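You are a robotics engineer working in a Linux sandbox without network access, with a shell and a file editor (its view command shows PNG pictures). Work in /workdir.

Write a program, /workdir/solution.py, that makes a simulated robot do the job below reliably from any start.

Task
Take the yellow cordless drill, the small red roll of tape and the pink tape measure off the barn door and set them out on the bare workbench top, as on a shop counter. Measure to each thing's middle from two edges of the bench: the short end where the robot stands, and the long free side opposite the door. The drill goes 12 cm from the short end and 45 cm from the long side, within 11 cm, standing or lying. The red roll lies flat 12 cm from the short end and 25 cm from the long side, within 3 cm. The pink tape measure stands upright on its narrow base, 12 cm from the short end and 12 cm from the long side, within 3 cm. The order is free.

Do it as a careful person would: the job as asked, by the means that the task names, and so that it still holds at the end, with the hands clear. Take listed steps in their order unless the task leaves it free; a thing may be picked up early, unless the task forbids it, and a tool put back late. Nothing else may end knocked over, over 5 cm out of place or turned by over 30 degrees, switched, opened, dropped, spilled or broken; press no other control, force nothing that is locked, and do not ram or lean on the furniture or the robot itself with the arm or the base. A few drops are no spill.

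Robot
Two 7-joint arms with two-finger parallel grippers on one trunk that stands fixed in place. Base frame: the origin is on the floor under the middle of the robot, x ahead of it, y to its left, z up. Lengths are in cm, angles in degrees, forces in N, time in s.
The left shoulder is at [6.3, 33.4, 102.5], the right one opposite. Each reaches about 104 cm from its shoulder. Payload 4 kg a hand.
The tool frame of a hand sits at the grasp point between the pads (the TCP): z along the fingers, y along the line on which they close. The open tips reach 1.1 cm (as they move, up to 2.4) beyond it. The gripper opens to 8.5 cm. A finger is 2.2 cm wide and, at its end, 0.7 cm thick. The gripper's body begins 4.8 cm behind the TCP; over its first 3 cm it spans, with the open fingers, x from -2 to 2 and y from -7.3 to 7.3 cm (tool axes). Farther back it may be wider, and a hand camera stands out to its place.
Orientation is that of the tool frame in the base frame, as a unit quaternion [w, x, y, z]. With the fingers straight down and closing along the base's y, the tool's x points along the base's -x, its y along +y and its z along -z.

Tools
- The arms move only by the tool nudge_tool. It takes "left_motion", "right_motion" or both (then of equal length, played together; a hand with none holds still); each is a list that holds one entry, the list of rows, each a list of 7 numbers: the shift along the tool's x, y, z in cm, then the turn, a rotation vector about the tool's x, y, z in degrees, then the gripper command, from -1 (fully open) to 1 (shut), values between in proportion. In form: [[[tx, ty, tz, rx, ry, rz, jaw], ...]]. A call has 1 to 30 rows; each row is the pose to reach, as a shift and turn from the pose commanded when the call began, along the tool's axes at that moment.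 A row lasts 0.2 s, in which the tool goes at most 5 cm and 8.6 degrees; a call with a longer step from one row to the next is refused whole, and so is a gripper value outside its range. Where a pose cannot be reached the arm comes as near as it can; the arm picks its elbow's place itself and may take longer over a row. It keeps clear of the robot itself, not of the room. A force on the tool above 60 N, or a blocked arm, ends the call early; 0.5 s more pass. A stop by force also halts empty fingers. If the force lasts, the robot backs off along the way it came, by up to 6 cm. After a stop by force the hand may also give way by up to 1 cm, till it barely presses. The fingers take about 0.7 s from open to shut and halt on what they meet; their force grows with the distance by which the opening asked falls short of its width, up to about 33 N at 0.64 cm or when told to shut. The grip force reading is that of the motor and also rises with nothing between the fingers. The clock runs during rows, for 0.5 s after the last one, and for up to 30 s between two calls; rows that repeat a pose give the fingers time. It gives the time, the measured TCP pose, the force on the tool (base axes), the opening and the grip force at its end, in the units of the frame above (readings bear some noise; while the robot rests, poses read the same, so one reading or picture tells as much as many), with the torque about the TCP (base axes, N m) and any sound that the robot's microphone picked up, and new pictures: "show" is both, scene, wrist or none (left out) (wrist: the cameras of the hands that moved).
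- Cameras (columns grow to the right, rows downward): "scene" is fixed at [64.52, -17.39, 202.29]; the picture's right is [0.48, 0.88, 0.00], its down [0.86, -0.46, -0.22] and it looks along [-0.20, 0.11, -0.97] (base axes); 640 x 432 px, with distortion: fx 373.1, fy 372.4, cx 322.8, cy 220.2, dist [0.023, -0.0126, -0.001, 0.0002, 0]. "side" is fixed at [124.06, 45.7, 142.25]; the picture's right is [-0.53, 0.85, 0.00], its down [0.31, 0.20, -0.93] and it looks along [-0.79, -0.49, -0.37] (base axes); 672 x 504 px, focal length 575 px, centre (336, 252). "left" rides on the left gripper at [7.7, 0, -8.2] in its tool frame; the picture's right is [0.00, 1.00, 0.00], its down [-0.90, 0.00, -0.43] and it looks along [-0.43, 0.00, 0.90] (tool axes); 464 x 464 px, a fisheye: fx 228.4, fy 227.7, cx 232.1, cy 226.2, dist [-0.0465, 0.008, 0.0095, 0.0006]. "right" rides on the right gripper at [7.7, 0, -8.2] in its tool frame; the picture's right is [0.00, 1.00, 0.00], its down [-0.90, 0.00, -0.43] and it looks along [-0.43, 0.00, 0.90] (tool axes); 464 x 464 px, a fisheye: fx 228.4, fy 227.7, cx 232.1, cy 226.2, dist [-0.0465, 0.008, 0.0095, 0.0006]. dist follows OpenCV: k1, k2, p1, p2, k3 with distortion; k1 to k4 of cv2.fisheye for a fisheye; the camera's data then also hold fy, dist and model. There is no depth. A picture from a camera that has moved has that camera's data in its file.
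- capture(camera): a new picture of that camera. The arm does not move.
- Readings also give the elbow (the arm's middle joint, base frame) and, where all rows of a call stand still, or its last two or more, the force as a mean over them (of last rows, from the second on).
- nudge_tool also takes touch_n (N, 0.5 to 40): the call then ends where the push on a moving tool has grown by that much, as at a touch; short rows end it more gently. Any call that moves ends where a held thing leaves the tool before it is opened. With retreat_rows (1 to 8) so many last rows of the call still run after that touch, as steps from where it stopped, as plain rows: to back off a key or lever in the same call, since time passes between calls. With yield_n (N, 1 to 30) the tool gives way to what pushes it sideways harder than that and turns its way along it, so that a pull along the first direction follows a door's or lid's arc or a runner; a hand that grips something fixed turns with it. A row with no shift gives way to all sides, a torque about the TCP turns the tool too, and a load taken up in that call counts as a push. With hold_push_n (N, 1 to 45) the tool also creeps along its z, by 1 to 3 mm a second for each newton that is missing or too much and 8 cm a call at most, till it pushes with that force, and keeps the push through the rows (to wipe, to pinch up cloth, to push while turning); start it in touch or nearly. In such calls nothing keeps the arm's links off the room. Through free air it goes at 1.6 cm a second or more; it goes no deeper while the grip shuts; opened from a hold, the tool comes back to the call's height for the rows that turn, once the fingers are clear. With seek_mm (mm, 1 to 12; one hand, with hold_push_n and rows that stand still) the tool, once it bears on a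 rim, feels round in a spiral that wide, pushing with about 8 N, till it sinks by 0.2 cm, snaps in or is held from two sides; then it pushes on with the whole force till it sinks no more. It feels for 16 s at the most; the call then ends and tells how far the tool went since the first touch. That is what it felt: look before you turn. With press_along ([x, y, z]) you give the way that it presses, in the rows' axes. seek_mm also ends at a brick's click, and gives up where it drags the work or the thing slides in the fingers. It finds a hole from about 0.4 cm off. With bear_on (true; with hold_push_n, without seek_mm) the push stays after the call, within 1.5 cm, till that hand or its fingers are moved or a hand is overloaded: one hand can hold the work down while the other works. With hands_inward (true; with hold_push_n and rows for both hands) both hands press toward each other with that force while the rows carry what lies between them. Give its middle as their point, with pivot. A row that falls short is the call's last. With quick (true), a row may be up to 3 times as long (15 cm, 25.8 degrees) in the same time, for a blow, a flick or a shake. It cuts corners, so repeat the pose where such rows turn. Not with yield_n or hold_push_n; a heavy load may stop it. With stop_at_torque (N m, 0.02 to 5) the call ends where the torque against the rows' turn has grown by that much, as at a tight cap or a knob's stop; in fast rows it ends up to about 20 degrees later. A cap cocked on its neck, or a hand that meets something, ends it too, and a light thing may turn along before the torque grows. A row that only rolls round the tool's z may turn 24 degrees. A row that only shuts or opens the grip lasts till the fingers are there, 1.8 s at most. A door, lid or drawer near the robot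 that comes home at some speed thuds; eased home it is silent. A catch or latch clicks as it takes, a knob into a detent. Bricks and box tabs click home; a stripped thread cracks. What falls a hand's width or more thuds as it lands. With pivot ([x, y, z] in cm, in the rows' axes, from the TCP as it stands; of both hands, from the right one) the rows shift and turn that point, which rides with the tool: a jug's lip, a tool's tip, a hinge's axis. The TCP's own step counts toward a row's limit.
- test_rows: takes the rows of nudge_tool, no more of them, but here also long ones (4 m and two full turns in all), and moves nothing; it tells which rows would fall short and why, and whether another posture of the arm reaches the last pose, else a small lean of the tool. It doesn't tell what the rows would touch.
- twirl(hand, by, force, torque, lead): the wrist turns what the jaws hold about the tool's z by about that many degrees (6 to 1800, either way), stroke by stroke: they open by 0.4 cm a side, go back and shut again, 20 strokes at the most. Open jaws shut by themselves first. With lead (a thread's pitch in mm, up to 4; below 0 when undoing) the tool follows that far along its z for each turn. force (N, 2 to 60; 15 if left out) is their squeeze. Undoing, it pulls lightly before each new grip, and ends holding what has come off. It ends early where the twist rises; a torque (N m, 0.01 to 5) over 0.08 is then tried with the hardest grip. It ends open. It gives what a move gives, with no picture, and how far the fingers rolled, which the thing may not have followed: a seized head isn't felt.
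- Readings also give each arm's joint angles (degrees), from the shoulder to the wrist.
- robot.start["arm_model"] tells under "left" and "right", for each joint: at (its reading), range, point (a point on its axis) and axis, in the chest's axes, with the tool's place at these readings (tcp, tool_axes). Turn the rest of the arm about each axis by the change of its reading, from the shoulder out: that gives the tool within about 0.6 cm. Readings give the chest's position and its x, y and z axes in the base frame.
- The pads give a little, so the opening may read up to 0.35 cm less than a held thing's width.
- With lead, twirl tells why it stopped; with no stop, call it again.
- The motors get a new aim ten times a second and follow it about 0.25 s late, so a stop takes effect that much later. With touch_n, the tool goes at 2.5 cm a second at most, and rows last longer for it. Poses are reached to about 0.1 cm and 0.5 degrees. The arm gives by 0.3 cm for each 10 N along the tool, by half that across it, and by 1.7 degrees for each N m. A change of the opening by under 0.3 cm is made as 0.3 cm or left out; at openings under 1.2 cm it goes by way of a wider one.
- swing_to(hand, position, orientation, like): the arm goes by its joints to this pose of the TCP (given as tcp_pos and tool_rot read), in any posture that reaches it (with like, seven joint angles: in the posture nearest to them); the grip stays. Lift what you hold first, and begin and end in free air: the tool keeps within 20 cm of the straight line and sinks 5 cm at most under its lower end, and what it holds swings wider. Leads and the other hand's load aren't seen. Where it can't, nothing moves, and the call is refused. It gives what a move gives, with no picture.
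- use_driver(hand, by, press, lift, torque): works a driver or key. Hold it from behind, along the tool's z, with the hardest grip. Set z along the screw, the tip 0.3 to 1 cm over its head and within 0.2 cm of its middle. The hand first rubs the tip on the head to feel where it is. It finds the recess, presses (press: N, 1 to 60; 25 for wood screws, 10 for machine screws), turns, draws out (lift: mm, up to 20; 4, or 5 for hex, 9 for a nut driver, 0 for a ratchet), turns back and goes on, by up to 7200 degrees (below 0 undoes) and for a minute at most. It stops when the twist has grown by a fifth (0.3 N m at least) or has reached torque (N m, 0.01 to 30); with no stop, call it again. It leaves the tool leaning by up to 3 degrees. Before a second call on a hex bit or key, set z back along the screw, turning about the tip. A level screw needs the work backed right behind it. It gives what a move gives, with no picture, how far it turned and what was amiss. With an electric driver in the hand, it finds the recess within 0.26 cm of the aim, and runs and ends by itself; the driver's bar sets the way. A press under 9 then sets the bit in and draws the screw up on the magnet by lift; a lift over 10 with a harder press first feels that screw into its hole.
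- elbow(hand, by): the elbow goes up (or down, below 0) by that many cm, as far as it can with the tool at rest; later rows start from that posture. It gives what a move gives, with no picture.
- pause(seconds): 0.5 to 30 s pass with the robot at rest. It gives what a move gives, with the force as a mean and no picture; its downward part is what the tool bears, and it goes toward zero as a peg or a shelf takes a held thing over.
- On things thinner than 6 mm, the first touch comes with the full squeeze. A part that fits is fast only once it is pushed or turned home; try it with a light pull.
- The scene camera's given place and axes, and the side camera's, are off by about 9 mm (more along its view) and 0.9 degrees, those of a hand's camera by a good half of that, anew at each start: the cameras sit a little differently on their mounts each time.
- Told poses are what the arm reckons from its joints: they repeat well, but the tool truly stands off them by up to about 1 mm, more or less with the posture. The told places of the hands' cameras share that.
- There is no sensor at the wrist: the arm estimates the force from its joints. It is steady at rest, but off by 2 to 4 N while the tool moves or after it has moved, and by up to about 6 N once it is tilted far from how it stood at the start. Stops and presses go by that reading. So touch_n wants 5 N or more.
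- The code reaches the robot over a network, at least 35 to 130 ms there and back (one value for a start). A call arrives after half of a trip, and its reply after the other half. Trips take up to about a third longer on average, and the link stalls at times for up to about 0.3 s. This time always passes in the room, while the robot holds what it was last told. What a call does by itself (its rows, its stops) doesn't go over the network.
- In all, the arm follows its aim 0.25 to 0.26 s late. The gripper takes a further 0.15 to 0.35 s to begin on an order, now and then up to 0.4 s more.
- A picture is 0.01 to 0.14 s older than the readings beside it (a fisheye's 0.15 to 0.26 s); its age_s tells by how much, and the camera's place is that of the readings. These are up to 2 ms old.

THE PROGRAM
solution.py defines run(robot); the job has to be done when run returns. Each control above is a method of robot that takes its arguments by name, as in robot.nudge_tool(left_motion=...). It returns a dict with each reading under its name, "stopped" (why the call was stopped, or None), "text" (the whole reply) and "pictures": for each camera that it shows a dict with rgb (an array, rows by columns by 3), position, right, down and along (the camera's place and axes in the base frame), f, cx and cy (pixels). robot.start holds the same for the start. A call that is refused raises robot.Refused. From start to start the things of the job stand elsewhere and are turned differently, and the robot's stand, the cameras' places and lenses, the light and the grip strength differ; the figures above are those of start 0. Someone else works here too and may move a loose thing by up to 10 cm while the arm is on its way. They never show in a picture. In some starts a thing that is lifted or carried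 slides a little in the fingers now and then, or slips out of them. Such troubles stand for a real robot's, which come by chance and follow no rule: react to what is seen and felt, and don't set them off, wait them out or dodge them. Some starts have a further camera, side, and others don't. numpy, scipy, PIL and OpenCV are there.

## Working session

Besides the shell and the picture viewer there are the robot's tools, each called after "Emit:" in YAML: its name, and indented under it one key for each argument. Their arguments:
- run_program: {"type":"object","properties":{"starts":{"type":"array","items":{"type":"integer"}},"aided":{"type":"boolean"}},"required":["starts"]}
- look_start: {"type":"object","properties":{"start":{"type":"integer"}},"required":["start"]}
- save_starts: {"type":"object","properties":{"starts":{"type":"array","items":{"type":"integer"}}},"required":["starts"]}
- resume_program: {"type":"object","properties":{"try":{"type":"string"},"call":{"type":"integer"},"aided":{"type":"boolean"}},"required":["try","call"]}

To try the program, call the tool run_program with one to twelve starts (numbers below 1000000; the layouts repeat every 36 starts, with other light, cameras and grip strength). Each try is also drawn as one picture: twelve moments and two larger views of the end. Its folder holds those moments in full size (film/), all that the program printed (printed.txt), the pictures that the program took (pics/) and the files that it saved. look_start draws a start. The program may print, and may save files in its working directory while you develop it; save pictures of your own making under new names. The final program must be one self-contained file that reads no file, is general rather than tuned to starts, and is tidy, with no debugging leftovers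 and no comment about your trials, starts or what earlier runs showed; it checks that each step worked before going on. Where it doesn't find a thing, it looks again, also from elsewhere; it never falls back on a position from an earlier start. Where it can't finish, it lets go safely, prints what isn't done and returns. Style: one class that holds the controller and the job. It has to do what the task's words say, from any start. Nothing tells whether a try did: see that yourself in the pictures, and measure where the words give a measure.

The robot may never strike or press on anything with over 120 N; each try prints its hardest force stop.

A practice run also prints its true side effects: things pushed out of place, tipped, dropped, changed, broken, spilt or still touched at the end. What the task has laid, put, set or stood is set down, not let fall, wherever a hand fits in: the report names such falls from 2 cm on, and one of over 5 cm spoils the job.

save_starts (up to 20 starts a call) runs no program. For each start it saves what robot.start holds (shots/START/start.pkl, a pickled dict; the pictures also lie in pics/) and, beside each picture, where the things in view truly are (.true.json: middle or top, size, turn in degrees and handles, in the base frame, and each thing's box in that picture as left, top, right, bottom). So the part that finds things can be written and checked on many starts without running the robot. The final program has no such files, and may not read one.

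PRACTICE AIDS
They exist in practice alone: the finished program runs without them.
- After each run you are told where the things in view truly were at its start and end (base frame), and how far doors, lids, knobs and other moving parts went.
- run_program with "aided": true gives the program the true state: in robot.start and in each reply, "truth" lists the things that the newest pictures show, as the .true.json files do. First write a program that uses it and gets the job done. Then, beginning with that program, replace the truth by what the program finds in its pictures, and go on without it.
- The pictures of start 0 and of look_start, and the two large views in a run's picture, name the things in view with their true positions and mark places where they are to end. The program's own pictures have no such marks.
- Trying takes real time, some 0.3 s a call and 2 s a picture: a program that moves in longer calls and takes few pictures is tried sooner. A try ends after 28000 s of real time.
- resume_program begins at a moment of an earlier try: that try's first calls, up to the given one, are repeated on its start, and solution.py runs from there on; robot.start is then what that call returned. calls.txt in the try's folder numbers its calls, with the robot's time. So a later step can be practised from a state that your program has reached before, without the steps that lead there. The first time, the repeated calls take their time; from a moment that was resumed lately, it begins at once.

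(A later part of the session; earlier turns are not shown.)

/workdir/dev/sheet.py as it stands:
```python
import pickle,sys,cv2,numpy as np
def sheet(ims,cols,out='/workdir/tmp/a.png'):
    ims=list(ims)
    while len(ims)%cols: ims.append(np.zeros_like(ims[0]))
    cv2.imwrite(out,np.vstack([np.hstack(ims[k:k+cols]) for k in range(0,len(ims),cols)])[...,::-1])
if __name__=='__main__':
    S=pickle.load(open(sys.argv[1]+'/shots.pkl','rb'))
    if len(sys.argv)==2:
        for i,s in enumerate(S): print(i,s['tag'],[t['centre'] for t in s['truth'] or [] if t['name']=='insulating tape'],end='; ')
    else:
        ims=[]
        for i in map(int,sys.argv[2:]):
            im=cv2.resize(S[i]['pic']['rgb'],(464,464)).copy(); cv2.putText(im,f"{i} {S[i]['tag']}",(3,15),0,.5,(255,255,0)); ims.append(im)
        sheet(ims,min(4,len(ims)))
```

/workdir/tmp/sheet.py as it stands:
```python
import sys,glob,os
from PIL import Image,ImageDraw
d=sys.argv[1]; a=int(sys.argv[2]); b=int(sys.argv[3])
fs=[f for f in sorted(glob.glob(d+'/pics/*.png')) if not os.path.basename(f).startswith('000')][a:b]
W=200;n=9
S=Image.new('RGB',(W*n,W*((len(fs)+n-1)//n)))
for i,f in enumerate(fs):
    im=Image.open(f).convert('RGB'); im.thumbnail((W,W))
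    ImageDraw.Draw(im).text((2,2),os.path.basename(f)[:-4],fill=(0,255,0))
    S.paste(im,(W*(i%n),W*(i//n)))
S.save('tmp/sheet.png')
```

View /workdir/tmp/sheet.png

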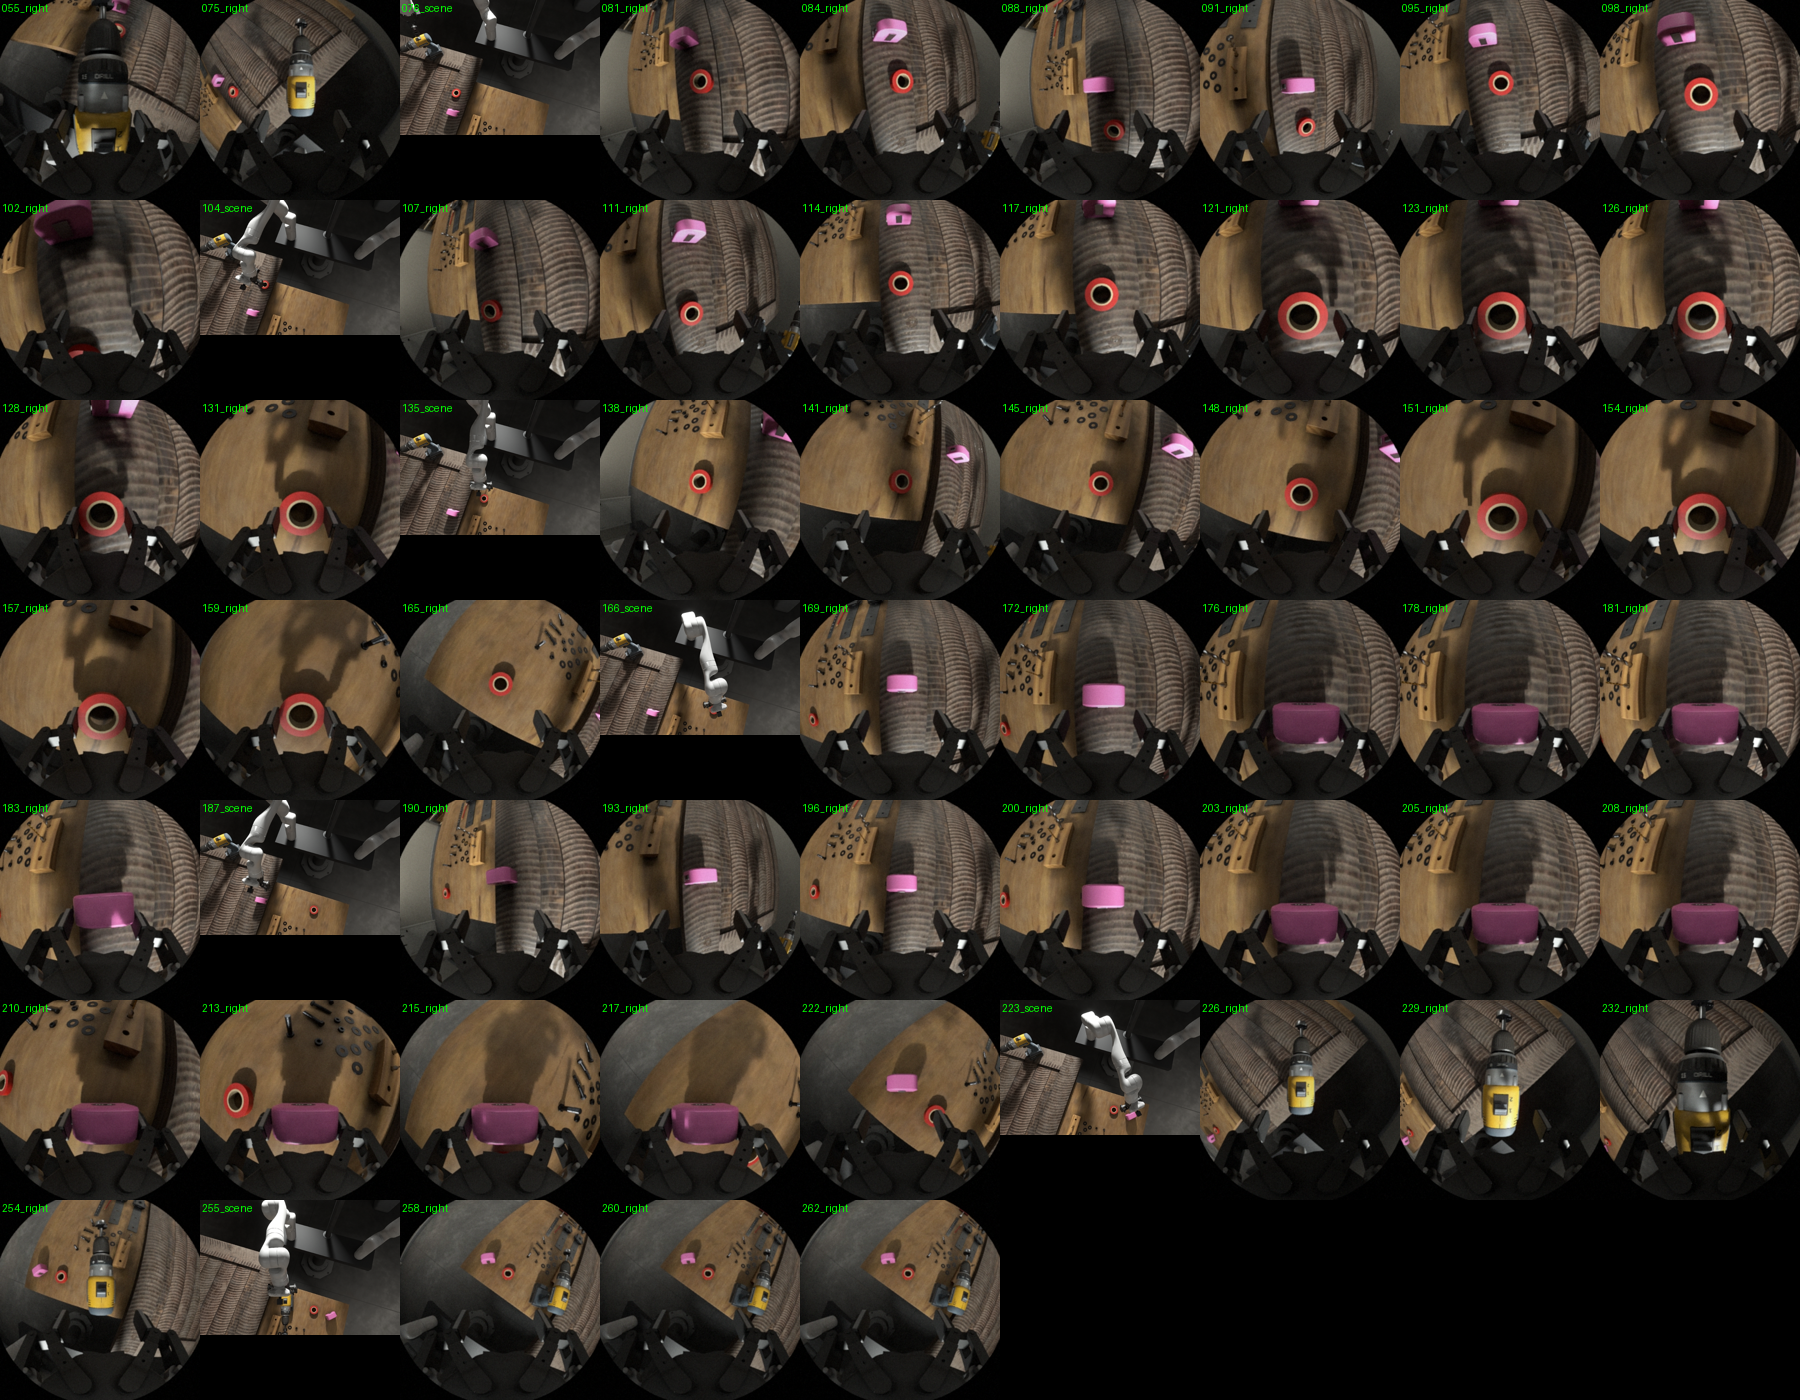

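```bash
cd /workdir && python3 tmp/sheet.py runs/025_start17017 21 75 && cp tmp/sheet.png tmp/sheet_a.png && python3 tmp/sheet.py runs/025_start11011 21 84 && cp tmp/sheet.png tmp/sheet_b.png
```

```text
(no output)
```

View /workdir/tmp/sheet_a.png

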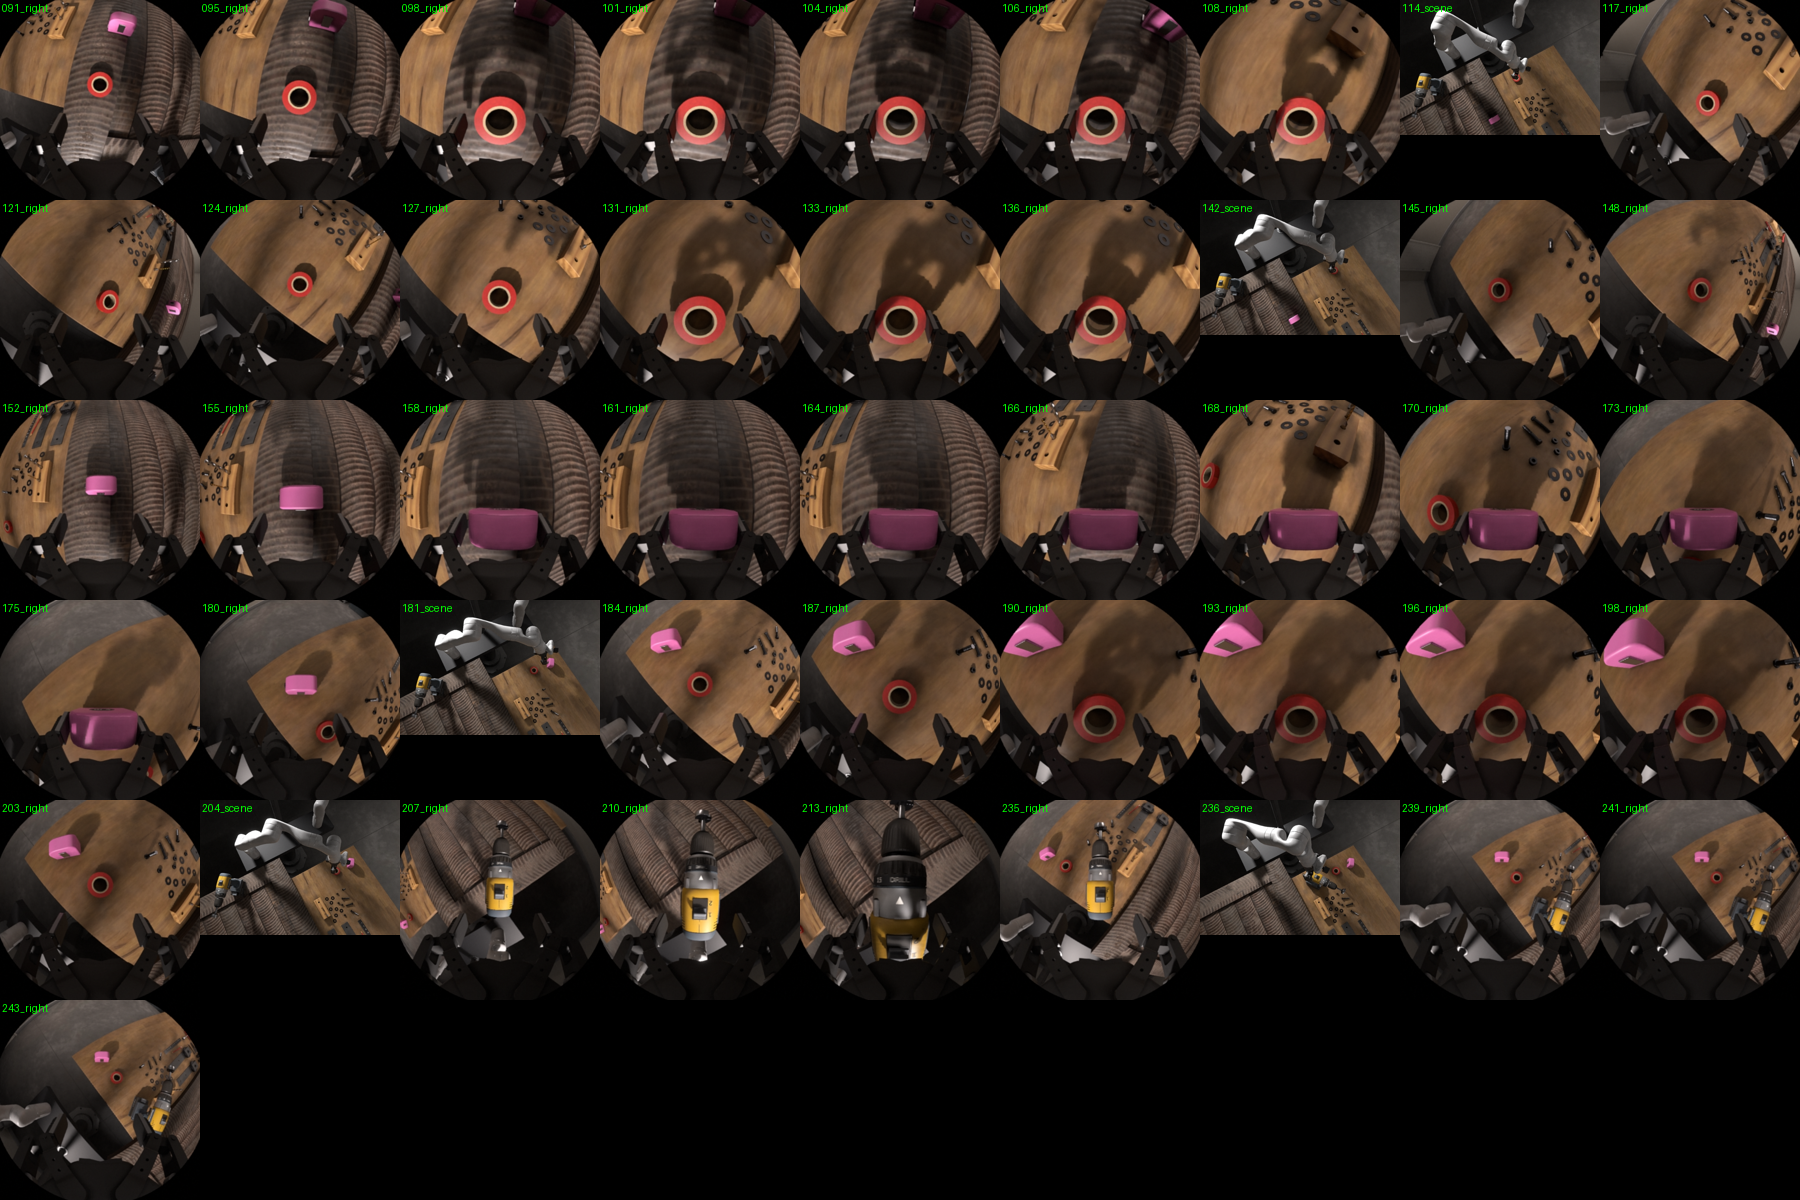

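View /workdir/tmp/sheet_b.png

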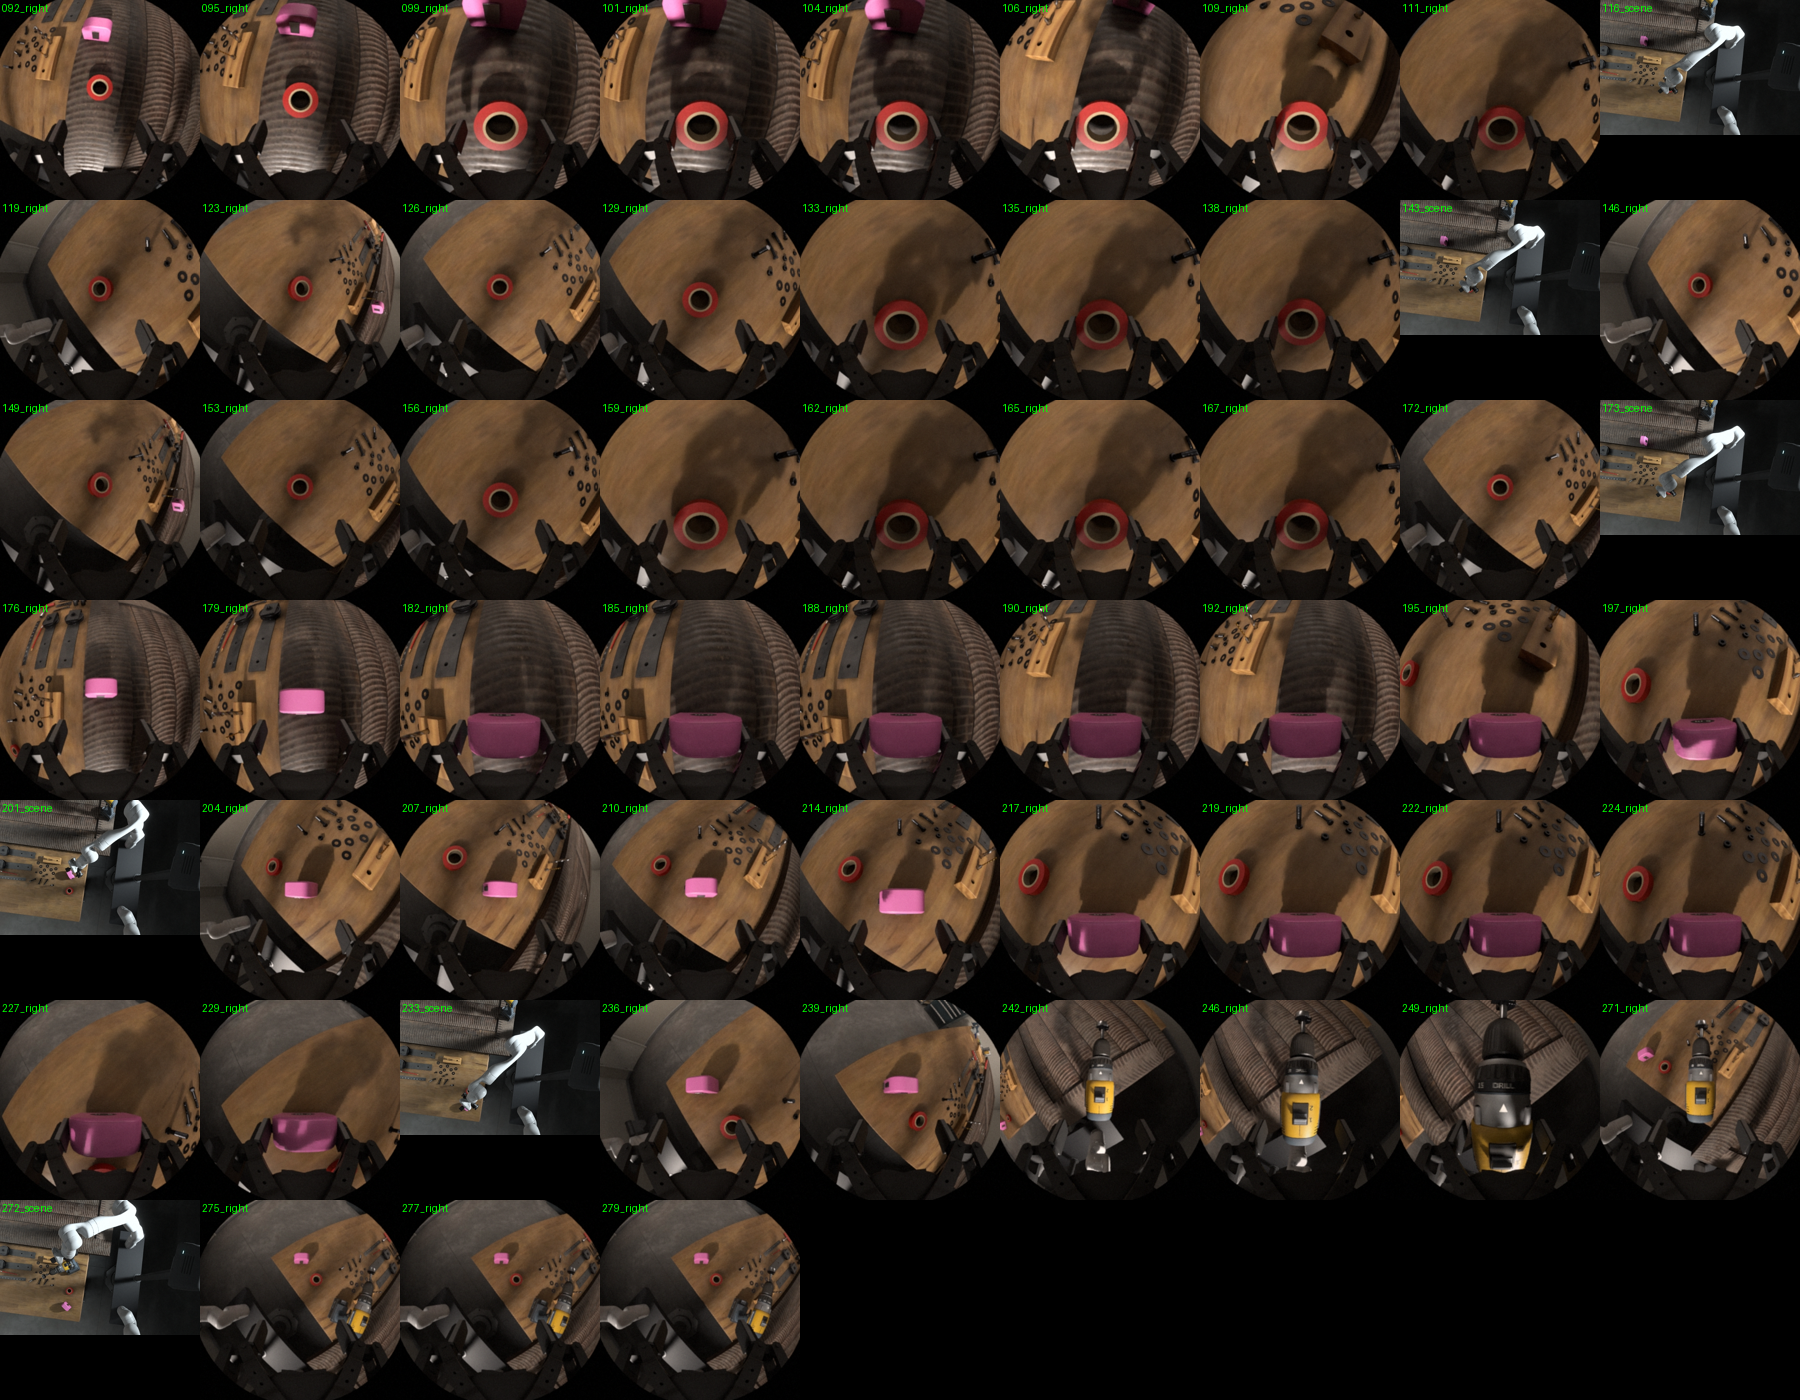

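```bash
cd /workdir && for d in runs/025_start*/; do [ -f $d/solution.py ] && cmp -s solution.py $d/solution.py && echo "same $d"; done; grep -nE "open\(|truth|pickle|json|imwrite|imread|\.save|sleep" solution.py; grep -n "print(" solution.py
```

```text
same runs/025_start10010/
same runs/025_start11011/
same runs/025_start13013/
same runs/025_start14014/
same runs/025_start15015/
same runs/025_start16016/
same runs/025_start17017/
same runs/025_start18018/
same runs/025_start19019/
same runs/025_start20020/
957:                print('The bench could not be measured, so nothing was moved.')
959:            print('Stopped early:', repr(error))
961:        print('Not done: ' + ', '.join(missing) + ' not in place.' if missing else 'All three things are in place.')
```

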